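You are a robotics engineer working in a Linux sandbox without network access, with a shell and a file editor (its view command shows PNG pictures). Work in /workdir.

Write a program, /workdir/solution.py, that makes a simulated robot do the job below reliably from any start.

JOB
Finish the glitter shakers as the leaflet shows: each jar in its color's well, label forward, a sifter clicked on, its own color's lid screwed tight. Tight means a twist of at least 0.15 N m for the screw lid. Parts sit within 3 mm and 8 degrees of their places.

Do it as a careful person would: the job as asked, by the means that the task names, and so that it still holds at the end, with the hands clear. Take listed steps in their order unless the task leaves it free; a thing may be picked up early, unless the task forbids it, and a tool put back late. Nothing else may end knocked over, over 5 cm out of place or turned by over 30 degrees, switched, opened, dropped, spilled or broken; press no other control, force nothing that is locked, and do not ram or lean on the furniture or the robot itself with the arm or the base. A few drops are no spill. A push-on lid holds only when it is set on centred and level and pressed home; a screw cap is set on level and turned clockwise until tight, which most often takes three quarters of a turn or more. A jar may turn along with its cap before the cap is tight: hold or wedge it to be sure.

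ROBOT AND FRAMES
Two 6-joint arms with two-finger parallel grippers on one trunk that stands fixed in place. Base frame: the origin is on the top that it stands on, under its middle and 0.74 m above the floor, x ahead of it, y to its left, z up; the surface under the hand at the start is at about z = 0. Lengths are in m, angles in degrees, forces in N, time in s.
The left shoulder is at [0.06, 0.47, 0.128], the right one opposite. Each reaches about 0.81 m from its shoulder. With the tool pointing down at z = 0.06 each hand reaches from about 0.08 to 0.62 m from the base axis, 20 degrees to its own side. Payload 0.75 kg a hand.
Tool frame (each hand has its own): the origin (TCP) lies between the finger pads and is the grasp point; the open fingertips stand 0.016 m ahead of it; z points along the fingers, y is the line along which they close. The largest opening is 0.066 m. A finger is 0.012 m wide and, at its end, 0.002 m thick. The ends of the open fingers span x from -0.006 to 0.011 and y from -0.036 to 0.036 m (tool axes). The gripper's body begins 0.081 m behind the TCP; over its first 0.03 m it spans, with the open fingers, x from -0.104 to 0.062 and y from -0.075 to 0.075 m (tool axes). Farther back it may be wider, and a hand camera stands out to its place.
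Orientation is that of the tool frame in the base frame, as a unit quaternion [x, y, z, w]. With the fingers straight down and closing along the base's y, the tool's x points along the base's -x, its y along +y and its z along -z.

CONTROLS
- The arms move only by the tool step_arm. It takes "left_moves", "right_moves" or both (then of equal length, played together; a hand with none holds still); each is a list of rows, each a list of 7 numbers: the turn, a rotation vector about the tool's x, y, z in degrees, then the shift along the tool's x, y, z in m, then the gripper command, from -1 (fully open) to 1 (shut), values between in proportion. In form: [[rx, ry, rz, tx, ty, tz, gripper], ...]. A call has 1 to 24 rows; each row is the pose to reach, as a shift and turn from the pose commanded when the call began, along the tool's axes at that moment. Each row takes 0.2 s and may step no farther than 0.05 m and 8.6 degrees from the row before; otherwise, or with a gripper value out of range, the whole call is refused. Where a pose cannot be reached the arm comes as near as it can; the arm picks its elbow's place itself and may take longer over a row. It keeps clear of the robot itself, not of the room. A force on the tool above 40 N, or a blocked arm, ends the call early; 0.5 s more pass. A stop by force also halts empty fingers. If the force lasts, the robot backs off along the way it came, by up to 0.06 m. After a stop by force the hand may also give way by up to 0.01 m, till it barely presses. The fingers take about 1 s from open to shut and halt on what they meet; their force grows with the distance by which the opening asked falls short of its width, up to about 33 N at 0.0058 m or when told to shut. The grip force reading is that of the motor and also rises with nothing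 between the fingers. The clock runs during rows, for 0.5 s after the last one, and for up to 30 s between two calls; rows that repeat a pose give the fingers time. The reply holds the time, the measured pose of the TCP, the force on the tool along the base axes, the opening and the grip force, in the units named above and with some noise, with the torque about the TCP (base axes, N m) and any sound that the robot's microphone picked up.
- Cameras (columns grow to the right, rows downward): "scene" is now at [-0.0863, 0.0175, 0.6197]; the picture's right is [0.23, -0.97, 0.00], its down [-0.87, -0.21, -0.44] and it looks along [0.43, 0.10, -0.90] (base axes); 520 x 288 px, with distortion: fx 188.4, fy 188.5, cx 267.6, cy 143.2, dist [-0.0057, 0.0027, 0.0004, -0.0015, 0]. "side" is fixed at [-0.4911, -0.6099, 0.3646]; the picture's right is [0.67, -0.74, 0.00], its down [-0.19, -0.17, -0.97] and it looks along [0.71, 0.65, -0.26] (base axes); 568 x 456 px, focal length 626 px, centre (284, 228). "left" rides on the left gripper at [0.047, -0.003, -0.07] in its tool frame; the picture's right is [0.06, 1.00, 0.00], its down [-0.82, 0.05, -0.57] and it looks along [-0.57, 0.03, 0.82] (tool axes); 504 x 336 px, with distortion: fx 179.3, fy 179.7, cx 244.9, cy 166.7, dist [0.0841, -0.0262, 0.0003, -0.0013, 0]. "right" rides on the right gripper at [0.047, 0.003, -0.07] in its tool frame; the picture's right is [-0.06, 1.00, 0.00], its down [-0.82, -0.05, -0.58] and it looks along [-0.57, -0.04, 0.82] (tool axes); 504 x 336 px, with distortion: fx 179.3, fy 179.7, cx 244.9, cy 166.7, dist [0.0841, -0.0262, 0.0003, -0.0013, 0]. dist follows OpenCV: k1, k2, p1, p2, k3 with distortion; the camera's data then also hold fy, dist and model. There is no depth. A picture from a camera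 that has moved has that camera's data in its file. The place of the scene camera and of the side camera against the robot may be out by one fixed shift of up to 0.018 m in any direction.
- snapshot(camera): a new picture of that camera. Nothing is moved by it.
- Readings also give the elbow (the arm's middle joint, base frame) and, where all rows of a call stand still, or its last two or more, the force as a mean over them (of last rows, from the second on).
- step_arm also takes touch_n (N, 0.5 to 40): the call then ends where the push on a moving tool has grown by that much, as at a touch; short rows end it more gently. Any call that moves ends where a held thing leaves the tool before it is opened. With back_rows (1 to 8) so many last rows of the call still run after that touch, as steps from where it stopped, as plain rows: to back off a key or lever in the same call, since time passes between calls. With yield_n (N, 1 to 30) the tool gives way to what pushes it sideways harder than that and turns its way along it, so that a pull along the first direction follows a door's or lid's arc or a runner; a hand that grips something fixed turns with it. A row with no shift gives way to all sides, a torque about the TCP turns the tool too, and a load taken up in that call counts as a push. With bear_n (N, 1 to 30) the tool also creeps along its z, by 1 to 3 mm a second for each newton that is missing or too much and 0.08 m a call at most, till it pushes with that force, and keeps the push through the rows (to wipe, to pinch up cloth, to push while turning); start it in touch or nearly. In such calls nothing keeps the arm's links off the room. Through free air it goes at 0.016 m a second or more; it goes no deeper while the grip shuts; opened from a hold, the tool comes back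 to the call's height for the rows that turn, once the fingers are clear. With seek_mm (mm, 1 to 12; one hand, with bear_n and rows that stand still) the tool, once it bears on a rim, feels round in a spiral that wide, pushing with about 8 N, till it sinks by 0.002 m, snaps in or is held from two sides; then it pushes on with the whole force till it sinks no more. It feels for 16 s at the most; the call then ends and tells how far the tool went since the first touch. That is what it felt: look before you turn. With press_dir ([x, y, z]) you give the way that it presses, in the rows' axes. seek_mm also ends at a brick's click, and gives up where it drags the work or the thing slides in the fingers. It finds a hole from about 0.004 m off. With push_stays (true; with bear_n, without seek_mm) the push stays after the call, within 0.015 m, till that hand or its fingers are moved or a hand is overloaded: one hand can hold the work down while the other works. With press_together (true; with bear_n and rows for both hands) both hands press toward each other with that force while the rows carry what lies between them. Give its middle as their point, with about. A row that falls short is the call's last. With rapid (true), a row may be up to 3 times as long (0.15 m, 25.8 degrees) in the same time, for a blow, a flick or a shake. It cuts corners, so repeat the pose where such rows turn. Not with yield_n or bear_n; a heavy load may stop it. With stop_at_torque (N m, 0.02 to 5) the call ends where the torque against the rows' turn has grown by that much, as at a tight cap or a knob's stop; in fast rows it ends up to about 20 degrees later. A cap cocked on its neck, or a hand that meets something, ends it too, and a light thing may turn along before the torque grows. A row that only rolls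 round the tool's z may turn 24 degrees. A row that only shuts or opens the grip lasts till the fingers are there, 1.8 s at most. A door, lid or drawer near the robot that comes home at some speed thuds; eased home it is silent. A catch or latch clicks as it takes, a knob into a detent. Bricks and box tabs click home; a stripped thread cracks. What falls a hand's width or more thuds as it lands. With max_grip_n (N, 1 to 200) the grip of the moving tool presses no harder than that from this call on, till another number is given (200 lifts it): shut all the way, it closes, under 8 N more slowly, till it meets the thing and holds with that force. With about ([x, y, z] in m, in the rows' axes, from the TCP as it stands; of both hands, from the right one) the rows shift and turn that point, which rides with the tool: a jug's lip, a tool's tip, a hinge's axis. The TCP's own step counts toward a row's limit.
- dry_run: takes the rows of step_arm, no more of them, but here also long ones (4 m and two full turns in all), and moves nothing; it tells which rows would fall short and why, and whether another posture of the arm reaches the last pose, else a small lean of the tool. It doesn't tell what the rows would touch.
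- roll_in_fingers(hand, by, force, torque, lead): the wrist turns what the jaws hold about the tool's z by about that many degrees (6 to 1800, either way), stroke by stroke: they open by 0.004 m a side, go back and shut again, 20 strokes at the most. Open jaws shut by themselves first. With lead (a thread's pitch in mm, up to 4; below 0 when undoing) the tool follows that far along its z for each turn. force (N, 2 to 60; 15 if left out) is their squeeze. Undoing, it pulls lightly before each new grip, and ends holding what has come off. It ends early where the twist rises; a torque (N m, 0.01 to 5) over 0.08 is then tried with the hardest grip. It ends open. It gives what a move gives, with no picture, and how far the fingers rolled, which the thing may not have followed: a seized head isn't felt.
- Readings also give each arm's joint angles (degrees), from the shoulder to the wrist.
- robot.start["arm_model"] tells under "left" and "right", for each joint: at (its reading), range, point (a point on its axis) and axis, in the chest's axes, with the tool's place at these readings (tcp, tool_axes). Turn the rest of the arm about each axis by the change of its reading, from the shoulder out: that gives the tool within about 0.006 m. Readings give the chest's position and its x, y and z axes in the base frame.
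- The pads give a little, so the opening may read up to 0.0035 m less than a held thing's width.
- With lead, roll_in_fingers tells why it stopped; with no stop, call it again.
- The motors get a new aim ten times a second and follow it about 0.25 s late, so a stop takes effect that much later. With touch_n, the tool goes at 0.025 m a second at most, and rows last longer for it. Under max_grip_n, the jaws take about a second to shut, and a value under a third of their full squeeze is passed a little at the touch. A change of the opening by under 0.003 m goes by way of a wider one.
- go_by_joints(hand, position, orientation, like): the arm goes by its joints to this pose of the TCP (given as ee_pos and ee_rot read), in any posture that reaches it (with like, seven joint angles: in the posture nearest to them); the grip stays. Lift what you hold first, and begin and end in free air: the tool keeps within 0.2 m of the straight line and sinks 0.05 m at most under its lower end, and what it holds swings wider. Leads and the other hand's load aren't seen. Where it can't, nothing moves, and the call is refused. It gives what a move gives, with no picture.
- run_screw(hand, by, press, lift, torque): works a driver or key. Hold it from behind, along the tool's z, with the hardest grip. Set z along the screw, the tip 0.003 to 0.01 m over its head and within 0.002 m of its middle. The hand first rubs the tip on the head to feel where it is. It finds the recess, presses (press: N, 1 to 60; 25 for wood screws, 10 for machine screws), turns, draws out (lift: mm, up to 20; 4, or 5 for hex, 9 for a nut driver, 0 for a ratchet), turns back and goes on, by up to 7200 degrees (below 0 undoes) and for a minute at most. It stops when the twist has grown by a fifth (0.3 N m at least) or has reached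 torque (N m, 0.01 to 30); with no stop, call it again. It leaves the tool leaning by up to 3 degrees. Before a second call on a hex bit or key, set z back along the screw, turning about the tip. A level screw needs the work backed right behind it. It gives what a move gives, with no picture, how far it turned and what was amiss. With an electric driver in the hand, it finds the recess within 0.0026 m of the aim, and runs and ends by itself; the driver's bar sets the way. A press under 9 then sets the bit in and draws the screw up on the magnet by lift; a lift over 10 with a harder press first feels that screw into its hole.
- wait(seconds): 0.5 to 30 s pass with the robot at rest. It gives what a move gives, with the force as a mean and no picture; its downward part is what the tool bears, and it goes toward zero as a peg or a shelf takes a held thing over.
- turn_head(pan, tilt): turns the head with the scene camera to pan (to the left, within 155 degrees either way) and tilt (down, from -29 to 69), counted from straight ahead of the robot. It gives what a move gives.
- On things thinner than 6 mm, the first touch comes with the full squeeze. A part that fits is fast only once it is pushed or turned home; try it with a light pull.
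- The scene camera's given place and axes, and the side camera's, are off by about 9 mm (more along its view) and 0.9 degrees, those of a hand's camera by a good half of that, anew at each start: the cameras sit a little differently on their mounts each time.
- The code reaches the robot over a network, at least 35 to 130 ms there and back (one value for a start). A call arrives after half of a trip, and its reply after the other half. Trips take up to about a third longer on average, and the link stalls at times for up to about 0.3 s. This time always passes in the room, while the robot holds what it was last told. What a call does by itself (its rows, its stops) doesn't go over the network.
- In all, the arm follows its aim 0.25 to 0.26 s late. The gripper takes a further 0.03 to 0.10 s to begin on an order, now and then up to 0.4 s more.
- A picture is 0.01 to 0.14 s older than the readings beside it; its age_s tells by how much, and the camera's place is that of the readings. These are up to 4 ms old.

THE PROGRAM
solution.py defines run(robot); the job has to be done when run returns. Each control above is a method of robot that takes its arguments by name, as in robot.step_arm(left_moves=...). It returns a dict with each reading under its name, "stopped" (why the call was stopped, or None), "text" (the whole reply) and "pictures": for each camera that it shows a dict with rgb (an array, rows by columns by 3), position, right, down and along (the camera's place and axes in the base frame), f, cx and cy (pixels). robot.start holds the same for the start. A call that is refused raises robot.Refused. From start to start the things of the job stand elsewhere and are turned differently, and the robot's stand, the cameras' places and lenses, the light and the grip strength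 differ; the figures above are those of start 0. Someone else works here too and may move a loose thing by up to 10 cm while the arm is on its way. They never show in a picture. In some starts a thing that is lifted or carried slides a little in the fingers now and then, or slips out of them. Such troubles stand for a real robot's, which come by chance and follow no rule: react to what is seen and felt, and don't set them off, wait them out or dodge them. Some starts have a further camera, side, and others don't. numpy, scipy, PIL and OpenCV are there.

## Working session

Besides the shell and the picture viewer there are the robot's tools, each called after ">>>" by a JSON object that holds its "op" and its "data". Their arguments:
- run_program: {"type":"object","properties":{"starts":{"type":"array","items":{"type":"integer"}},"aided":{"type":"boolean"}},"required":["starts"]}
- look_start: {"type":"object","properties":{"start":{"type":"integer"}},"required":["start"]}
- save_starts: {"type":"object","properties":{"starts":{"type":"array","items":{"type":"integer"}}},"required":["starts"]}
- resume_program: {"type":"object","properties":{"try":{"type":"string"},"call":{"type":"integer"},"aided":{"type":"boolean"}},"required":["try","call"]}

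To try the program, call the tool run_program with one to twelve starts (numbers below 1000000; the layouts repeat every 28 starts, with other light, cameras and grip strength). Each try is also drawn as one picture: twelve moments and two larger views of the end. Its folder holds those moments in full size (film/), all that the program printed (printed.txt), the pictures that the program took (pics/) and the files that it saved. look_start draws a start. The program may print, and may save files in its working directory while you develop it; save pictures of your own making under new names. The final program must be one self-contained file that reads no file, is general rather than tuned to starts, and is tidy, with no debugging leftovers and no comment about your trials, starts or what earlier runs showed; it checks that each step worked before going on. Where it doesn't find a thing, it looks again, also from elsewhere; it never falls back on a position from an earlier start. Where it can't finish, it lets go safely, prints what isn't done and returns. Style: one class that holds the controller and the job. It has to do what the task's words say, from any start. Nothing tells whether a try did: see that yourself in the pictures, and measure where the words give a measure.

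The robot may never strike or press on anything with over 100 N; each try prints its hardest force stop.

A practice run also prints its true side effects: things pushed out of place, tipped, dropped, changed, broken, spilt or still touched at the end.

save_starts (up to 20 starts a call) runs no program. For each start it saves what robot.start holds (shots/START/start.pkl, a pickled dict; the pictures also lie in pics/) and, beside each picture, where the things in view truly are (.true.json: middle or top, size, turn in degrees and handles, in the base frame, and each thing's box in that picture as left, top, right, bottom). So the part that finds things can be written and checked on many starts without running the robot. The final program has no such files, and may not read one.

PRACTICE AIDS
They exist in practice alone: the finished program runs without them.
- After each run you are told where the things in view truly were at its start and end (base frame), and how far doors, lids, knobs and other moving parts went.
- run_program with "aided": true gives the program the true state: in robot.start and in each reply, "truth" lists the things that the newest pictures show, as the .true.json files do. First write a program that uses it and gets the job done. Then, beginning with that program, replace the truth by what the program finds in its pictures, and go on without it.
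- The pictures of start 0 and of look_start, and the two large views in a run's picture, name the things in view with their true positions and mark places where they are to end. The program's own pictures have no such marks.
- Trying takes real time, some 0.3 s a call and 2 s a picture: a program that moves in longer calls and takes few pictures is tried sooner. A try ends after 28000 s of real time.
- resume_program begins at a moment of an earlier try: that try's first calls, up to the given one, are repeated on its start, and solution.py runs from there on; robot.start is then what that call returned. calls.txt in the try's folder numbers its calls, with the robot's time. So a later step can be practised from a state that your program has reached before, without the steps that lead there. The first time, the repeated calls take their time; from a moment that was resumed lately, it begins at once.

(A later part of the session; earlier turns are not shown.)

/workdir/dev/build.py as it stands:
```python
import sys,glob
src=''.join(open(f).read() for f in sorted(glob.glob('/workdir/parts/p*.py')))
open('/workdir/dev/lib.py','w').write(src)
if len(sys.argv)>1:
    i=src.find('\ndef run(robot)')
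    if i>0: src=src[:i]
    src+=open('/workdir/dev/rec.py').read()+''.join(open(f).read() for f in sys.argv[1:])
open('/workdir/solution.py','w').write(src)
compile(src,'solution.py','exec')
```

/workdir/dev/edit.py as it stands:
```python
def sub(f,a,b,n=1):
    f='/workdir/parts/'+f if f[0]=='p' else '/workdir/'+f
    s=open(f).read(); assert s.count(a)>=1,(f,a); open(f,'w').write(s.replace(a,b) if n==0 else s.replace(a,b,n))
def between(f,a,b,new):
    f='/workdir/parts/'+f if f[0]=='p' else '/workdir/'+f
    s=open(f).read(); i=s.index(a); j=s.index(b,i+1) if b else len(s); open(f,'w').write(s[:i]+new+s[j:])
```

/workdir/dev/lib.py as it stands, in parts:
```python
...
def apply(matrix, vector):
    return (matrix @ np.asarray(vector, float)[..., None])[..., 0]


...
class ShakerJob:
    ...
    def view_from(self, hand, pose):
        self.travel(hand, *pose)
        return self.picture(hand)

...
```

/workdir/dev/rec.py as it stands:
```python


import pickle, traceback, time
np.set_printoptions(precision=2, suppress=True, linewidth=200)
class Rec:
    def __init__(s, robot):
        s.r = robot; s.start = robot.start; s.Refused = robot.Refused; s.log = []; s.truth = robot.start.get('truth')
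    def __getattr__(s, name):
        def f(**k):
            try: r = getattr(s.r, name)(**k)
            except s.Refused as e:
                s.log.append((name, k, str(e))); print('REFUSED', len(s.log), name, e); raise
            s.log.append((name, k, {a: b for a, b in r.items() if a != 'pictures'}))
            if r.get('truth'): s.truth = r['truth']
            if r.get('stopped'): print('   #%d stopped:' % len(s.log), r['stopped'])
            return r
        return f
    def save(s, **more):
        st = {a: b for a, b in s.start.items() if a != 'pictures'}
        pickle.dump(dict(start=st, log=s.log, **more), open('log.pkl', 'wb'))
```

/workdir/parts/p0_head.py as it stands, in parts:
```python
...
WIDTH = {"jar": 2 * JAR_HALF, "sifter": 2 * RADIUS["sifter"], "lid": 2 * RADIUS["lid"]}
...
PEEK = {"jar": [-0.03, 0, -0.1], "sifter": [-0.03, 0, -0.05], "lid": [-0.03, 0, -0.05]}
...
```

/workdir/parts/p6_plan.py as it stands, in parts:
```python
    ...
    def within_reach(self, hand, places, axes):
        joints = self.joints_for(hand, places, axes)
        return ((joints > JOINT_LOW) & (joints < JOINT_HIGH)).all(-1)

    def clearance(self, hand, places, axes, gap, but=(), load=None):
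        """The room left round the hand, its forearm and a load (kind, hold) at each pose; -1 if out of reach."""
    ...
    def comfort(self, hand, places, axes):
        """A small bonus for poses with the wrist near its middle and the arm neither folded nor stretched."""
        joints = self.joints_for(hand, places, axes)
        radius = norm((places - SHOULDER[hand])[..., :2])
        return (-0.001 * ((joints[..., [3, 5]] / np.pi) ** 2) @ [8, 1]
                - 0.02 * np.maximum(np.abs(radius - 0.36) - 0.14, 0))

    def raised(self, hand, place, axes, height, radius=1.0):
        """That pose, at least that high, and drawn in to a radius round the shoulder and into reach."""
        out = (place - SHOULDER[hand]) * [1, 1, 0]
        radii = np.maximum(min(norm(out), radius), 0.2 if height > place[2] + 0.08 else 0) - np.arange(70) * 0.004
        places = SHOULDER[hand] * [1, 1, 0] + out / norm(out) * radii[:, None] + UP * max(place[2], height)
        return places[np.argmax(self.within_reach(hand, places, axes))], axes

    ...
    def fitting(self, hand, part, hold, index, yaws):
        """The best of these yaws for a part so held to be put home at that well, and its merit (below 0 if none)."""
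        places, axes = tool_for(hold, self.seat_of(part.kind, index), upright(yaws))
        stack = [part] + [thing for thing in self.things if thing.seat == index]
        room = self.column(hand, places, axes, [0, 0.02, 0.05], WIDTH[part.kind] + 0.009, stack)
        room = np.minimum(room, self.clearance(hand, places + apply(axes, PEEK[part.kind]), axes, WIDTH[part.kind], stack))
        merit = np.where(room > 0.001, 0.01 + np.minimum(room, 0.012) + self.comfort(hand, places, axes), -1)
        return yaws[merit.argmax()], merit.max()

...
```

```bash
cd /workdir && cat parts/p7* parts/p8* parts/p9*
```

```text
    # -- Looking closely, and looking again ----------------------------------------------------

    def locate(self, view, thing, reach):
        """Fix anew where a thing is, from a close view; False if that doesn't show it within reach."""
        fit = self.fit(view, thing, reach)
        if not fit or fit.merit < 0.58:
            return False
        doubt = 0.0015 + norm((fit.place - thing.place)[:2])
        self.keep_sighting(view, thing.mark, fit)
        self.adjust()
        self.loosen(thing, doubt)
        self.keep_sighting(view, thing.mark, fit)
        self.adjust()
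        self.aim_views([view])
        return True

    def miss(self, thing):
        """A thing isn't where it should be. A part that keeps missing from its seat is searched for elsewhere."""
        thing.missed += 1
        if thing.seat is not None and thing.missed > 2:
            self.forget(thing)
        raise Trouble(f"the {thing.kind} isn't where it was", thing.place)

    def see_load(self, view):
        """Measure how the carried part lies in the fingers, along which it may have slid."""
        arm, (place, axes) = self.arms[view.name], view.tool
        local = Record(**{**vars(view), "place": (view.place - place) @ axes, "axes": axes.T @ view.axes})
        foot, frame = arm.hold
        edges = outline(Record(kind=arm.load.kind, tip=ON_SIDE), (local.place - foot) @ frame)
        slides = np.array([[x, 0, z] for x in np.arange(-3, 4) for z in np.arange(-4, 13)]) / 1000
        merit = agreement(local, edges, foot + slides, frame, 1.0) - norm(slides * [30, 0, 8])
        foot = foot + slides[merit.argmax()]
        edges = edges[in_picture(local, drawn(local, edges, foot, frame)[1])]
        if len(edges) > 14:
            fit = fit_outline(local, edges, foot, frame, [0.001, 0.0003, 0.003, 1e-4, 1e-4, 1e-4])
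            if fit.share > 0.5:
                arm.hold = fit.place, frame

    def look_for_label(self, jar):
        """Look at a jar's sides until it is clear which one bears the label."""
        jar.inspected = True
        yaws = jar.yaw + np.pi / 2 + np.tile(np.arange(12) * np.pi / 6, 2)
        places = jar.place + UP * 0.135 - heading(yaws) * np.repeat([0.1, 0.05], 12)[:, None]
        poses = [(hand, place, axes) for hand in HANDS for place, axes in zip(places, downward(yaws))
                 if self.clearance(hand, place, axes, self.gap(hand)) > 0.015]
        outward = heading(jar.yaw + np.arange(-1, 3) * np.pi / 2)
        patches = jar.place + outward * JAR_HALF + UP * np.array([0.0175, 0.05])[:, None, None]

        def gain(pose):
            eye = self.camera_on(*pose)[0]
            facing = ((eye - patches[1]) * outward).sum(1) / norm(eye - patches[1])
            seen = ~hidden(eye, patches, self.obstacles([jar, *self.of_kind("tray")])).any(0)
            doubtful = jar.label > jar.label.max() - 0.36
            return np.clip(facing - 0.2, 0, 0.2) @ (seen & doubtful) - 0.05 * norm(pose[1] - self.pose(pose[0])[0])

        for _ in range(4):
            poses.sort(key=gain)
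            if self.label_turn(jar) is not None or not poses or gain(poses[-1]) < 0:
                break
            hand, *pose = poses.pop()
            view = self.view_from(hand, pose)
            if not self.locate(view, jar, 0.012):
                self.miss(jar)
            self.read_label(view, jar)

    def look_round(self, spot):
        """Look at the table round a spot from several sides and bring the model up to date."""
        hand = min(HANDS, key=lambda hand: (not self.arms[hand].load, norm(spot - SHOULDER[hand])))
        arm, out = self.arms[hand], spot - SHOULDER[hand]
        inward, radius = -SIDE[hand] * bearing(out) / DEG, norm(out[:2])
        poses = [station(hand, inward + aside, np.clip(radius + farther, 0.2, 0.44), wrist, 0.19)
                 for aside, farther, wrist in ((0, 0.05, 160), (-8, 0, 90), (0, -0.05, 0), (8, 0, -90))]
        views = [self.view_from(hand, pose) for pose in poses
                 if self.clearance(hand, *pose, OPEN, load=arm.load and (arm.load.kind, arm.hold)) > 0.01]
        self.take_stock(views, np.clip(spot[:2] + np.array([[-0.2], [0.2]]), *TABLE))

    def search(self):
        """Look the whole table over again, from another height each time."""
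        self.searches += 1
        views = [self.overview()]
        for hand in HANDS:
            views += self.sweep(hand, (0.22, 0.18, 0.15)[self.searches % 3])
        self.take_stock(views, TABLE)

    def take_stock(self, views, region):
        """Check the model against new views: what has moved is found again, what has gone is forgotten."""
        if not views:
            return
        for thing in self.of_kind("caddy", "tray"):
            self.check_furniture([view for view, _ in self.best_views(views, [thing])[:2]], thing)
        for part in self.loose_parts():
            trial = self.examine(views, Record(**vars(part)), [part])
            if trial.seen > 0.5 and trial.merit < 0.9:
                self.forget(part)
            elif trial.merit > 1:
                self.set_place(part, trial.place, part.yaw + wrap(trial.yaw - part.yaw, np.pi / 2), part.tip, 0.005)
        self.sight_all(views, self.loose_parts())
        self.find_parts(views, region, [UPRIGHT, ON_SIDE])

    def check_furniture(self, views, thing):
        """Find the caddy or a tray again; what sits in the caddy goes with it."""
        views = [view for view in views if self.visible_outline(view, thing)[1] > 0.15]
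        if not any(self.locate(view, thing, 0.01) for view in views):
            for fit in filter(None, (self.fit_afar(view, thing, 0.12, np.arange(-40, 41, 2)) for view in views)):
                self.set_place(thing, fit.place * [1, 1, 0], bearing(fit.axes[:, 0]), doubt=0.005)
        if thing is self.caddy:
            for part in [part for kind in KINDS for part in self.of_kind(kind) if part.seat is not None]:
                self.set_place(part, self.seat_of(part.kind, part.seat), self.home_yaws(part)[0], doubt=0.002)

    # -- Handling the parts --------------------------------------------------------------------

    def lower(self, hand, place, axes, heights):
        """Bring the tool down to these heights over a pose until it is held up; gives its height then."""
        for height in heights:
            self.reach(hand, place + UP * height, axes, free=False)
            left = self.pose(hand)[0][2] - place[2]
            if left > height + 0.004:
                break
        return left

    def shut_on(self, hand, kind):
        """Shut the fingers; True if they then hold something of that kind's width."""
        self.relax(hand)
        self.set_gap(hand, 0)
        return -0.003 < self.gap(hand) - GRIPPED[kind] < 0.0015

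    def approach(self, part, grip):
        """Bring the open fingers round a part; False if a close look shows that this grip no longer suits."""
        hand, hover = grip.hand, HOVER[part.kind]
        self.set_gap(hand, grip.gap)
        place, axes = self.grip_pose(grip, part)
        view = self.view_from(hand, (place + UP * hover, axes))
        if not self.locate(view, part, 0.016):
            part.spoilt.append((axes[:, 1], grip.height))
            self.miss(part)
        for thing in self.of_kind("tray") + self.loose_parts():
            if thing is not part and distance_to(solids_of(thing), middle_of(part)) < 0.04:
                self.locate(view, thing, 0.005)
        place, axes = self.grip_pose(grip, part)
        if self.grip_room(hand, part, place, axes, grip.gap) < 0:
            return False
        self.settle(hand, place + UP * hover * 0.8, axes, within=0.001)
        part.spoilt.append((axes[:, 1], grip.height))
        if self.lower(hand, place, axes, [hover * 0.35, 0.001]) > 0.0045:
            raise Trouble(f"the fingers met something on their way down to the {part.kind}", part.place)
        self.settle(hand, place, axes, within=0.0005)
        return True

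    def take(self, part, grip):
        """Pick a part up."""
        hand, arm = grip.hand, self.arms[grip.hand]
        if not self.approach(part, grip):
            return
        here, frame = self.pose(hand)
        if not self.shut_on(hand, part.kind):
            self.set_gap(hand, grip.gap)
            raise Trouble(f"the fingers didn't get a good hold of the {part.kind}", part.place)
        arm.load, arm.hold, arm.pressed = part, ((part.place - here) @ frame * [1, 0, 1], grip.hold[1]), False
        part.label, part.spoilt = np.roll(part.label, -round(grip.turn / (np.pi / 2))), []
        self.rise(hand, 0.015)

    def release(self, hand, place, yaw, tip=UPRIGHT, seat=None):
        arm, part = self.arms[hand], self.arms[hand].load
        self.relax(hand)
        arm.load, part.seat, part.inspected, part.missed = None, seat, False, 0
        self.set_place(part, place, yaw, tip, 0.003)
        self.set_gap(hand, WIDTH[part.kind] + 0.009)

    def stand(self, hand, stood):
        """Set the carried part down as planned."""
        arm = self.arms[hand]
        self.see_load(self.view_from(hand, tool_for(arm.hold, stood.place + UP * 0.025, axes_of(stood))))
        if self.lower(hand, *tool_for(arm.hold, stood.place, axes_of(stood)), [0.01, -0.002]) > 0.005:
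            raise Trouble(f"something is in the way of the {stood.kind}", stood.place)
        self.release(hand, stood.place, stood.yaw, stood.tip)
        self.rise(hand, HOVER[stood.kind])

    def line_up(self, hand, index, yaw):
        """Bring the carried part just over its well, jar or sifter, by sight; gives the tool's pose where they meet."""
        arm, part = self.arms[hand], self.arms[hand].load
        under = self.caddy if part.kind == "jar" else self.seated(KINDS[KINDS.index(part.kind) - 1], index)
        place, axes = tool_for(arm.hold, self.seat_of(part.kind, index), upright(yaw))
        view = self.view_from(hand, (place + axes @ PEEK[part.kind], axes))
        self.see_load(view)
        if not self.locate(view, under, 0.005):
            self.check_furniture([view], self.caddy)
            if not self.locate(view, under, 0.012):
                self.miss(under)
        if part.kind == "jar":
            place, axes = tool_for(arm.hold, self.seat_of("jar", index) + UP * WELL_DEPTH, upright(self.home_yaws(part)[0]))
        else:
            place, axes = tool_for(arm.hold, under.place + UP * HEIGHT[under.kind], upright(yaw))
        place += axes @ RETRIES[self.placings[part.kind, index] % len(RETRIES)]
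        self.placings[part.kind, index] += 1
        self.travel(hand, place + UP * 0.017, axes)
        self.settle(hand, place + UP * 0.006, axes, arm.hold[0])
        arm.pressed = True
        return place, axes

    def insert(self, hand, index, yaw):
        """Lower the carried jar to the floor of its well."""
        jar = self.arms[hand].load
        place, axes = self.line_up(hand, index, yaw)
        if self.lower(hand, place, axes, [-0.007, -0.02, -0.002 - WELL_DEPTH]) > 0.005 - WELL_DEPTH:
            raise Trouble(f"the {jar.colour} jar didn't go into its well", self.caddy.place)
        self.release(hand, self.seat_of("jar", index), self.home_yaws(jar)[0], seat=index)
        jar.home = True
        self.rise(hand, HOVER["jar"])

    def click_on(self, hand, index, yaw):
        """Press the carried sifter onto a jar until it snaps, and a little more."""
        sifter = self.arms[hand].load
        place, axes = self.line_up(hand, index, yaw)
        self.sounds = ""
        for depth in np.arange(0.003, 0.025, 0.003):
            snapped = "snap" in self.sounds
            left = self.lower(hand, place, axes, [-depth])
            if snapped or left + depth > 0.012:
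                break
        if "snap" not in self.sounds:
            raise Trouble(f"the sifter didn't click onto the {COLOURS[index]} jar", self.caddy.place)
        self.release(hand, self.seat_of("sifter", index), yaw, seat=index)
        sifter.home = True
        self.rise(hand, HOVER["sifter"])

    def set_on(self, hand, index, yaw):
        """Set the carried lid over the sifter onto its jar's thread."""
        place, axes = self.line_up(hand, index, yaw)
        if self.lower(hand, place, axes, [-0.005, -0.011, -0.017]) > -0.009:
            raise Trouble(f"the {COLOURS[index]} lid didn't go onto its jar", self.caddy.place)
        self.release(hand, self.load_pose(hand)[0], yaw, seat=index)

    def roll(self, hand, angle, pace, sink=0.0, **stop):
        """Roll the wrist alone, in steps of about that pace, while the tool sinks by that much."""
        arm = self.arms[hand]
        share = np.linspace(0, 1, int(abs(angle) / pace) + 2)[1:]
        rows = np.outer(share, [0, 0, angle / DEG, 0, 0, sink, 0]) + np.eye(7)[6] * arm.grip
        place, axes = forward(arm.aim)[:2]
        aim = inverse(place + axes[:, 2] * sink, axes @ turn(2, angle))
        arm.way[5] = np.sign(angle)
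        return self.command(hand, aim, "step_arm", **{hand + "_moves": rows.tolist()}, **stop)

    def wrist_range(self, hand, lid):
        """How far the wrist can roll back and on from where it is, with the fingers round a lid."""
        place, axes = self.pose(hand)
        now = self.read_joints(hand)[5]
        stack = [thing for thing in self.things if thing.seat == lid.seat]
        ends = []
        for end in (JOINT_LOW[5] + 3 * DEG, JOINT_HIGH[5] - 3 * DEG):
            angles = np.linspace(0, end - now, 30)
            room = self.clearance(hand, np.tile(place, (30, 1)), axes @ turn(2, angles), WIDTH["lid"] + 0.009, stack)
            ends.append(angles[max(np.argmax(np.r_[room < min(0.005, room[0]), True]) - 1, 0)])
        return ends

    def stroke(self, hand, lid, sense):
        """Grip a lid afresh and turn it on (1) or off (-1) as far as the wrist goes; True if it resists twice running."""
        back, on = self.wrist_range(hand, lid)
        self.roll(hand, back if sense > 0 else on, 23 * DEG)
        self.settle(hand, lid.place + UP * (TIP + GRIP_HEIGHTS["lid"][0]), downward(yaw_of(self.pose(hand)[1])))
        if not self.shut_on(hand, "lid"):
            raise Trouble(f"the fingers didn't get a good hold of the {lid.colour} lid", lid.place)
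        height, left, stops = self.pose(hand)[0][2], on - back, 0
        while left > 20 * DEG and stops < 2:
            if stops or left == on - back:
                place, axes = self.pose(hand)
                self.reach(hand, place - UP * 0.003, axes, free=False)
            start, angle = self.read_joints(hand)[5], sense * left / np.ceil(left / (92 * DEG))
            stopped = self.roll(hand, angle, 4 * DEG, LEAD * angle, stop_at_torque=TIGHT * (1 if sense > 0 else 1.5))["stopped"]
            turned = abs(self.read_joints(hand)[5] - start)
            left, lid.turned = left - max(turned, 5 * DEG), lid.turned + sense * turned
            stops = 0 if not stopped else stops + 1 if turned < 15 * DEG else 1
        self.relax(hand)
        self.set_place(lid, lid.place + UP * (self.pose(hand)[0][2] - height), lid.yaw, doubt=0.002)
        self.set_gap(hand, WIDTH["lid"] + 0.009)
        return stops == 2

    def screw(self, hand, lid):
        """Screw a lid tight while the square well holds its jar. One that resists too soon is cocked and starts anew."""
        for _ in range(8):
            if self.stroke(hand, lid, 1):
                if lid.turned > LEAST_TURN:
                    lid.home = True
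                    return self.rise(hand, HOVER["lid"])
                self.stroke(hand, lid, -1)
                lid.turned = 0.0
        raise Trouble(f"the {lid.colour} lid doesn't get tight", lid.place)

    def return_to(self, lid):
        """Go on with a lid that sits on its jar but isn't tight."""
        self.tries["lid", lid.seat] += 4
        grips = [grip for hand in HANDS for grip in self.grips(hand, lid, [0])]
        grip = max(grips, key=lambda grip: grip.merit, default=None)
        if grip and self.approach(lid, grip):
            self.set_gap(grip.hand, WIDTH["lid"] + 0.009)
            self.screw(grip.hand, lid)

    # -- The job -------------------------------------------------------------------------------

    def is_home(self, kind, index):
        return any(part.seat == index and part.home for part in self.of_kind(kind))

    def is_due(self, kind, index):
        return not self.is_home(kind, index) and all(self.is_home(earlier, index) for earlier in KINDS[:KINDS.index(kind)])

    def open_tasks(self):
        """The first kind of part that is still to be put home somewhere, and at which wells."""
        for kind in KINDS:
            wells = [index for index in range(4) if self.is_due(kind, index) and self.tries[kind, index] < 20]
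            if wells:
                return kind, wells
        return None

    def fetch(self, kind, wells):
        """Get a part for one of these wells into a hand; the least troublesome goes first."""
        for lid in filter(None, (self.seated(kind, index) for index in wells)):
            return self.return_to(lid)
        choices = [(part, index) for index in wells for part in self.loose_parts()
                   if part.kind == kind and part.colour in (None, COLOURS[index])]
        if not choices:
            self.tries.update({(kind, index): 7 for index in wells})
            return self.search()
        fewest = min(len(part.spoilt) + self.tries[kind, index] // 6 for part, index in choices)
        choices = [(part, index) for part, index in choices if len(part.spoilt) + self.tries[kind, index] // 6 == fewest]
        for part, _ in choices:
            if kind == "jar" and part.tip == UPRIGHT and self.label_turn(part) is None and not part.inspected:
                return self.look_for_label(part)
        direct = [(self.direct_grip(part, index), part, index) for part, index in choices if self.is_ready(part)]
        best = max((choice for choice in direct if choice[0]), default=None,
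                   key=lambda choice: choice[0].merit + 0.01 * (choice[0].hand == self.working))
        others = ((self.stopover_grip(part, index), part, index) for part, index in choices)
        grip, part, self.errand = best or next((choice for choice in others if choice[0]), (None, *choices[0]))
        self.tries[kind, self.errand] += 1 if grip else 6
        if not grip:
            raise Trouble(f"no hand can get at the {kind}", part.place)
        self.take(part, grip)

    def is_ready(self, part):
        return part.tip == UPRIGHT and (part.kind != "jar" or self.label_turn(part) is not None)

    def deliver(self, hand, index):
        """Put the carried part home if the hand can; else, or after a vain attempt, set it down for a better grip."""
        arm, part = self.arms[hand], self.arms[hand].load
        self.tries[part.kind, index] += 1
        yaw, merit = self.fitting(hand, part, arm.hold, index, self.home_yaws(part))
        level = arm.hold[1][2, 2] < -np.cos(8 * DEG)
        if (merit < 0 or arm.pressed or not (level and self.is_ready(part) and self.is_due(part.kind, index))
                or self.tries[part.kind, index] % 7 == 0):
            self.put_down(hand, index)
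        elif part.kind == "jar":
            self.insert(hand, index, yaw)
        elif part.kind == "sifter":
            self.click_on(hand, index, yaw)
        else:
            self.set_on(hand, index, yaw)
            self.screw(hand, part)

    def put_down(self, hand, index):
        arm = self.arms[hand]
        stood = self.stopover(hand, arm.load, arm.hold, index)
        if not stood:
            raise Trouble(f"there is no room to set the {arm.load.kind} down", self.caddy.place)
        self.stand(hand, stood)

    def recover(self, trouble):
        """Get the working hand clear of what it was at, and see how things stand now."""
        hand = self.working
        if hand is None:
            return
        arm, spot = self.arms[hand], self.pose(hand)[0] if trouble.spot is None else trouble.spot
        self.call("wait", seconds=1)
        if arm.load and self.gap(hand) < GRIPPED[arm.load.kind] / 2:
            self.forget(arm.load)
            arm.load = None
        if not arm.load:
            self.relax(hand)
            self.set_gap(hand, max(self.gap(hand), 0.052))
        self.rise(hand, np.clip(0.13 - self.pose(hand)[0][2], 0.02, 0.06))
        if not arm.load:
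            self.set_gap(hand, OPEN)
        self.look_round(spot)

    def work(self):
        self.survey()
        trouble = None
        for _ in range(120):
            try:
                if trouble:
                    trouble, last = None, trouble
                    self.recover(last)
                if self.working and self.arms[self.working].load:
                    self.deliver(self.working, self.errand)
                elif self.open_tasks():
                    self.fetch(*self.open_tasks())
                else:
                    break
            except Trouble as new:
                print(f"Trying again, as {new}.")
                trouble = new

    def finish(self):
        """Leave the hands empty and clear of the work, and tell what isn't done."""
        try:
            if self.working and self.arms[self.working].load:
                self.put_down(self.working, self.errand)
            self.use(None)
        except Trouble as trouble:
            print(f"A hand isn't clear, as {trouble}.")
        undone = [f"the {COLOURS[index]} jar's {kind}" if kind != "jar" else f"the {COLOURS[index]} jar"
                  for kind in KINDS for index in range(4) if not self.is_home(kind, index)]
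        print("Not in place: " + ", ".join(undone) + "." if undone else "All four shakers are finished.")


def run(robot):
    job = ShakerJob(robot)
    try:
        job.work()
    except Trouble as trouble:
        print(f"Giving up, as {trouble}.")
    job.finish()
```

```bash
cd /workdir && export OMP_NUM_THREADS=1 && python3 - <<'E'
exec(open('dev/edit.py').read())
sub('parts/p6_plan.py','''        room = np.minimum(room, self.clearance(hand, places + apply(axes, PEEK[part.kind]), axes, WIDTH[part.kind], stack))
        merit = np.where(room > 0.001, 0.01 + np.minimum(room, 0.012) + self.comfort(hand, places, axes), -1)
''','''        peeks = self.within_reach(hand, places + apply(axes, PEEK[part.kind]), axes)
        merit = np.where(room > 0.001, 0.01 + 0.005 * peeks + np.minimum(room, 0.012) + self.comfort(hand, places, axes), -1)
''')
sub('parts/p8_steps.py','''self.view_from(hand, (place + axes @ PEEK[part.kind], axes))''','''self.view_from(hand, self.raised(hand, place + axes @ PEEK[part.kind], axes, 0))''')
E
python3 dev/build.py dev/trace.py dev/torque.py; cat dev/plantest.py; cat dev/trace.py dev/torque.py
```

```text
"""Plan the whole job on the true layouts, without a robot."""
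import sys,time; sys.path.insert(0,'/workdir/dev')
exec(open('/workdir/dev/offsurvey.py').read().split("if __name__")[0])
def truth(lay):
    T={}
    for f in glob.glob(f'/workdir/shots/{lay}/pics/*.true.json'):
        for t in json.load(open(f))['things']: T[(t['name'],tuple(t['centre']))]=t
    return list(T.values())
class Dummy:
    def __init__(s,lay): s.start=pickle.load(open(f'/workdir/shots/{lay}/start.pkl','rb'))
def model(lay):
    J=ShakerJob(Dummy(lay)); n={'jar':0,'lid':0}
    for t in truth(lay):
        k=NAMES.get(t['name'])
        if not k: continue
        th=J.add_thing(k,[*t['centre'][:2],t['foot_top_z'][0]],t['yaw']*DEG,half=np.array(t['size'][:2])/2)
        if k=='caddy': J.caddy=th
        if k in n: th.colour=COLOURS[(n[k]+lay)%4]; n[k]+=1; th.label[0]=1

    P={h:station(h,*PARKED,.25) for h in HANDS}; J.pose=lambda h:P[h]; G={h:OPEN for h in HANDS}; J.gap=lambda h:G[h]; J.log=[]
    def drive(h,p,a): P[h]=(p[-1],a[-1])
    J.drive=drive
    fw=J.find_way
    def find_way(h,a,b):
        r=fw(h,a,b)
        if r[1]>0: J.log.append('[lack %.0f room %.0f]'%(r[1]*1e3,r[2]*1e3))
        return r
    J.find_way=find_way
    def take(part,g):
        h=g.hand; G[h]=g.gap; p,a=J.grip_pose(g,part); J.travel(h,p+UP*HOVER[part.kind],a); P[h]=(p+UP*.015,a); G[h]=GRIPPED[part.kind]
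        room=J.grip_room(h,part,p,a,g.gap); pitch=np.arccos(-a[2,2].clip(-1,1))/DEG
        J.log.append(h[0]+part.kind[0].upper()+('^' if g.height!=GRIP_HEIGHTS[part.kind][0] else '')+('(p%.0f)'%pitch if pitch>1 else '')+('(r%.1f)'%(room*1e3) if room<.003 else ''))
        arm=J.arms[h]; arm.load=part; arm.hold=g.hold; part.label=np.roll(part.label,-round(g.turn/(np.pi/2)))
    def put(h,place,yaw,tip,seat,up):
        arm=J.arms[h]; part=arm.load; p,a=tool_for(arm.hold,place,upright(yaw,tip))
        J.travel(h,p+(UP*up if up else a@PEEK[part.kind]),a); arm.load=None; part.seat=seat; part.home=seat is not None; J.set_place(part,place,yaw,tip); G[h]=WIDTH[part.kind]+.009
        P[h]=(p,a)
        if part.kind=='lid' and seat is not None:
            J.read_joints=lambda h:J.joints_for(h,*P[h]); r=np.diff(J.wrist_range(h,part))[0]/DEG
            if r<320: J.log.append('{%.0f}'%r)
        P[h]=J.raised(h,p,a,p[2]+HOVER[part.kind])
    J.take=take; J.stand=lambda h,s:(put(h,s.place,s.yaw,s.tip,None,.025),J.log.append('>'))
    J.insert=lambda h,i,y:put(h,J.seat_of('jar',i),y,0,i,.043); J.click_on=lambda h,i,y:put(h,J.seat_of('sifter',i),y,0,i,0); J.set_on=lambda h,i,y:put(h,J.seat_of('lid',i),y,0,i,0)
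    J.screw=lambda *a:None; J.survey=lambda:None; J.search=lambda:J.log.append('SEARCH'); J.recover=lambda t:None
    return J
if __name__=='__main__':
    for lay in map(int,sys.argv[1:]):
        t0=time.process_time(); J=model(lay); J.work(); J.use(None)
        print(lay,len(J.things),'%.0fs'%(time.process_time()-t0),sum(t.home for t in J.things),' '.join(J.log),flush=True)

def nm(t): return t.kind[:3] + (t.colour or '')[:2] + ('' if not getattr(t, 'tip', 0) else '@%d' % t.tip)
TN = {'jar': 'glitter jar', 'sifter': 'sifter', 'lid': 'screw lid', 'caddy': 'shaker caddy'}
class Traced(ShakerJob):
    def say(s, *a): print('#%d %.0fs' % (len(s.robot.log), s.state['time']), *a, flush=True)
    def true(s, kind, p, flat=False):
        T = [t for t in s.robot.truth or [] if t['name'] == TN[kind]]
        return min(T, key=lambda t: norm((np.array(t['centre']) - p) * [1, 1, 0.3]), default=None)
    def survey(s):
        super().survey(); s.say('survey', [a.fingers_known for a in s.arms.values()], ' '.join('%s(%.0f,%.0f)' % (nm(t), *(t.place[:2] * 1e3)) for t in s.things), 'heaps', len(s.heaps))
    def fit(s, view, thing, reach):
        s.lastfit = super().fit(view, thing, reach); return s.lastfit
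    def locate(s, view, thing, reach):
        p = thing.place.copy(); ok = super().locate(view, thing, reach); f = s.lastfit
        s.say('  locate', nm(thing), ok, f and '%.2f' % f.merit, (thing.place - p) * 1e3, 'z %.1f' % (thing.place[2] * 1e3)); return ok
    def see_load(s, view):
        arm = s.arms[view.name]; h = arm.hold; super().see_load(view); k = arm.hold; s.delta = (k[0] - h[0]) * 1e3
        s.say('  load', 'UNSEEN' if k is h else '', s.delta)
    def line_up(s, hand, index, yaw):
        place, axes = super().line_up(hand, index, yaw); part = s.arms[hand].load; foot, fr = s.load_pose(hand)
        a = s.true(part.kind, foot + UP * HEIGHT[part.kind] / 2)
        under = KINDS[KINDS.index(part.kind) - 1] if part.kind != 'jar' else 'caddy'
        b = s.true(under, s.caddy.place if under == 'caddy' else s.seat_of(under, index) + UP * HEIGHT[under] / 2)
        if a and b:
            c = np.array(b['centre']) + (turn(2, b['yaw'] * DEG) @ well_offset(index) if under == 'caddy' else 0)
            s.say('  TRUE', part.kind, hand, 'off', ((np.array(a['centre']) - c) @ axes)[:2] * 1e3, 'gap %.0f' % ((a['foot_top_z'][0] - b['foot_top_z'][1]) * 1e3), 'tilt', a['tilt'], 'yaw', wrap((a['yaw'] - b['yaw']) * DEG) / DEG if under == 'caddy' else '', 'load', s.delta)
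        return place, axes
    def take(s, part, grip):
        s.say('TAKE', nm(part), grip.hand, 'for', s.errand, 'gap %.0f h %.1f pitch %.0f' % (grip.gap * 1e3, grip.height * 1e3, np.arccos(-np.clip(grip.hold[1][2, 2], -1, 1)) / DEG), part.place * 1e3); return super().take(part, grip)
    def shut_on(s, hand, kind):
        ok = super().shut_on(hand, kind); s.say('  shut', ok, '%.1f' % (s.gap(hand) * 1e3), 'gf %.0f' % s.state[hand + '_grip_force']); return ok
    def lower(s, hand, place, axes, heights):
        r = super().lower(hand, place, axes, heights); s.say('  lower', np.array(heights) * 1e3, 'off', (s.pose(hand)[0] - place) @ axes * [1e3, 1e3, -1e3], 'Fz %.1f' % s.state[hand + '_wrist_force'][2], 'snap' * ('heard' in s.state['text'])); return r
    def roll(s, hand, angle, pace, *a, **k):
        j = s.read_joints(hand)[5]; r = super().roll(hand, angle, pace, *a, **k)
        s.say('  roll %.0f got %.1f' % (angle / DEG, (s.read_joints(hand)[5] - j) / DEG), 'z %.1f' % (s.pose(hand)[0][2] * 1e3), 'T', np.array(r[hand + '_torque']), 'F', np.array(r[hand + '_wrist_force']), 'gap %.1f' % (s.gap(hand) * 1e3), 'STOP' * bool(r['stopped']), [l for l in r['text'].split('\n') if 'heard' in l] or ''); return r
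    def screw(s, hand, lid):
        super().screw(hand, lid); s.say('  TIGHT after %.0f' % (lid.turned / DEG), s.true('lid', lid.place), s.true('caddy', lid.place)); s.last = hand, lid
    def stand(s, hand, stood): s.say('STAND', nm(stood), stood.place * 1e3); return super().stand(hand, stood)
    def deliver(s, hand, index): s.say('DELIVER', index); return super().deliver(hand, index)
    def look_for_label(s, jar):
        s.say('LABEL', nm(jar), jar.label); super().look_for_label(jar); s.say('  label', jar.label)
    def forget(s, part): s.say('  forget', nm(part)); super().forget(part)
    def take_stock(s, views, region):
        super().take_stock(views, region); s.say('  stock', len(views), ' '.join('%s(%.0f,%.0f)' % (nm(t), *(t.place[:2] * 1e3)) for t in s.loose_parts()))
    def recover(s, trouble):
        s.say('TROUBLE', trouble); s.notes.append('#%d %s' % (len(s.robot.log), trouble))
        if len(s.notes) > MOST_TROUBLES: raise SystemError('too many troubles')
        super().recover(trouble)
    def fetch(s, *a):
        pickle.dump({k: v for k, v in vars(s).items() if k not in ('robot', 'state')}, open('state%04d.pkl' % len(s.robot.log), 'wb'))
        return super().fetch(*a)
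MOST_TROUBLES = 6
def main(J):
    J.work(); J.finish()
def run(robot):
    import sys
    so = sys.stdout; sys.stdout = open('out.txt', 'w')
    r = Rec(robot); J = Traced(r); J.notes = []
    try: main(J)
    except Exception: traceback.print_exc(file=so, limit=-2); traceback.print_exc(file=sys.stdout)
    sys.stdout.close(); sys.stdout = so
    print(sum(t.home for t in J.things), 'home;', '; '.join(J.notes)[:400])
    r.save(errors=J.errors)

def main(J):
    """After the job: regrip the last lid and turn on by degrees, to see torque against angle."""
    J.work()
    if not all(J.is_home('lid', k) for k in range(4)): return J.finish()
    hand, lid = J.last
    back, on = J.wrist_range(hand, lid); J.roll(hand, (back + on) / 2, 23 * DEG)
    J.settle(hand, lid.place + UP * (TIP + GRIP_HEIGHTS["lid"][0]), downward(yaw_of(J.pose(hand)[1])))
    J.shut_on(hand, 'lid'); place, axes = J.pose(hand); J.reach(hand, place - UP * 0.003, axes, free=False)
    j0 = J.read_joints(hand)[5]; y0 = J.true('caddy', lid.place)['yaw']
    for k in range(1, 16):
        r = J.call('step_arm', **{hand + '_moves': [[0, 0, 1.5, 0, 0, 0, 1]] * 4})
        T = [J.true(kind, lid.place) for kind in ('lid', 'jar', 'caddy')]
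        J.say('  OVER well', lid.seat, k * 1.5, '%.1f' % ((J.read_joints(hand)[5] - j0) / DEG), 'Tz %.2f' % r[hand + '_torque'][2], 'Fz %.1f' % r[hand + '_wrist_force'][2], [t and t['yaw'] for t in T], [l for l in r['text'].split('\n') if 'heard' in l] or '')
        if abs(wrap((T[2]['yaw'] - y0) * DEG)) > 2.5 * DEG or abs(r[hand + '_torque'][2]) > 0.6: break
    J.relax(hand); J.set_gap(hand, 0.052); J.rise(hand, 0.04); J.finish()Traceback (most recent call last):
  File "<stdin>", line 2, in <module>
  File "<string>", line 3, in sub
FileNotFoundError: [Errno 2] No such file or directory: '/workdir/parts/parts/p6_plan.py'
```

```bash
cd /workdir && export OMP_NUM_THREADS=1 && python3 - <<'E'
exec(open('dev/edit.py').read())
sub('p6_plan.py','''        room = np.minimum(room, self.clearance(hand, places + apply(axes, PEEK[part.kind]), axes, WIDTH[part.kind], stack))
        merit = np.where(room > 0.001, 0.01 + np.minimum(room, 0.012) + self.comfort(hand, places, axes), -1)
''','''        peeks = self.within_reach(hand, places + apply(axes, PEEK[part.kind]), axes)
        merit = np.where(room > 0.001, 0.01 + 0.005 * peeks + np.minimum(room, 0.012) + self.comfort(hand, places, axes), -1)
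''')
sub('p8_steps.py','''self.view_from(hand, (place + axes @ PEEK[part.kind], axes))''','''self.view_from(hand, self.raised(hand, place + axes @ PEEK[part.kind], axes, 0))''')
E
sed -i 's/J.travel(h,p+(UP\*up if up else a@PEEK\[part.kind\]),a); arm.load=None/J.travel(h,*((p+UP*up,a) if seat is None else J.raised(h,p+a@PEEK[part.kind],a,0))); seat is None or J.travel(h,p+UP*(.045 if part.kind=="jar" else .03),a); arm.load=None/' dev/plantest.py
python3 dev/build.py dev/trace.py dev/torque.py
(python3 dev/plantest.py $(seq 0 2 27) > tmp/pt0.txt 2>&1 &  python3 dev/plantest.py $(seq 1 2 27) > tmp/pt1.txt 2>&1; wait); cat tmp/pt0.txt tmp/pt1.txt | grep -v "All four"
```

```text
0 16 5s 12 lJ lJ lJ rJ rS lS rS > lS rS > lS lL rL rL > lL rL > lL
2 16 4s 12 lJ lJ lJ > rJ lJ > rJ rS rS rS lS > rS rL rL rL rL(p10) > rL
4 16 5s 12 lJ lJ lJ lJ rS rS rS > lS rS > lS lL rL rL > lL rL > lL
6 15 4s 12 rJ lJ lJ lJ > rJ rS rS rS rS > lS rL rL rL rL > lL
8 16 6s 12 lJ lJ lJ lJ > rJ rS rS rS > lS rS(p26) > lS rL rL rL > lL rL > lL
10 16 6s 12 lJ lJ lJ lJ lS rS > lS rS > lS rS(p10) > lS lL rL > lL rL > lL rL > lL
12 16 5s 12 lJ lJ lJ lJ(r2.8) lS lS rS rS > lS rL rL > lL rL > lL rL > lL
14 16 4s 12 lJ lJ lJ(r0.8) lJ > rJ rS rS lS rS > lS rL rL rL > lL rL > lL
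16 16 9s 12 lJ lJ lJ lJ rS rS > lS rS(p12) > lS rS > lS lL rL(r1.0) rL > lL rL > lL
18 16 9s 12 lJ lJ lJ lJ lS rS > lS rS > lS rS > lS lL rL > lL rL > lL rL > lL
20 16 8s 12 lJ lJ lJ lJ lS lS(p10) > lS rS > lS rS > lS lL rL > lL rL > lL rL > lL
22 16 5s 12 lJ lJ lJ lJ lS lS rS rS > lS lL rL rL > lL rL > lL
24 16 6s 12 lJ lJ lJ lJ lS lS rS rS > lS lL lL rL(p10) > lL rL > lL
26 16 5s 12 lJ rJ lJ(p18) > rJ lJ > rJ rS rS rS lS rL rL rL rL > lL
1 16 4s 12 lJ lJ lJ lJ lS rS rS rS > lS lL lL rL rL
3 16 8s 12 lJ lJ lJ lJ > rJ rS lS rS > lS rS > lS lL rL rL > lL rL(p10) > lL
5 15 5s 12 lJ lJ lJ lJ lS lS rS rS rL rL rL > lL rL > lL
7 15 5s 12 lJ lJ lJ lJ lS rS rS rS > lS lL rL rL rL > lL
9 16 9s 12 lJ lJ lJ lJ rS > lS rS > lS rS > lS rS > lS lL rL > lL rL > lL rL > lL
11 16 5s 12 lJ lJ lJ lJ > rJ rS rS lS lS rL rL(p12) > lL rL > lL rL(p10) > rL
13 15 6s 12 lJ lJ lJ lJ lS rS(p12) > lS rS > lS rS > lS lL rL > lL rL > lL rL > lL
15 16 7s 12 lJ lJ lJ lJ > rJ rS rS rS > lS rS > lS rL rL rL > lL rL > lL
17 16 6s 12 lJ lJ rJ lJ > rJ rS rS rS rS(p12) > lS rL rL rL rL > lL
19 15 4s 12 lJ lJ lJ lJ lS rS rS rS^(r0.9) > lS lL lL lL rL
21 16 8s 12 lJ lJ lJ lJ lS lS rS > lS rS > lS lL rL > lL rL > lL rL > lL
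23 15 6s 12 lJ lJ lJ lJ lS rS > lS rS > lS rS > lS lL rL > lL rL > lL rL > lL
25 16 4s 12 lJ lJ lJ > rJ lJ > rJ rS rS rS rS(p10) > lS rL rL rL(r2.2) rL > lL
27 15 5s 12 lJ lJ rJ(p26) > lJ lJ > rJ rS rS lS rS > lS rL rL > lL rL > lL rL(p24) > rL
```

```bash
cd /workdir && python3 dev/build.py dev/trace.py dev/torque.py && python3 -c "import ast;ast.parse(open('solution.py').read())"
```

```text
(no output)
```

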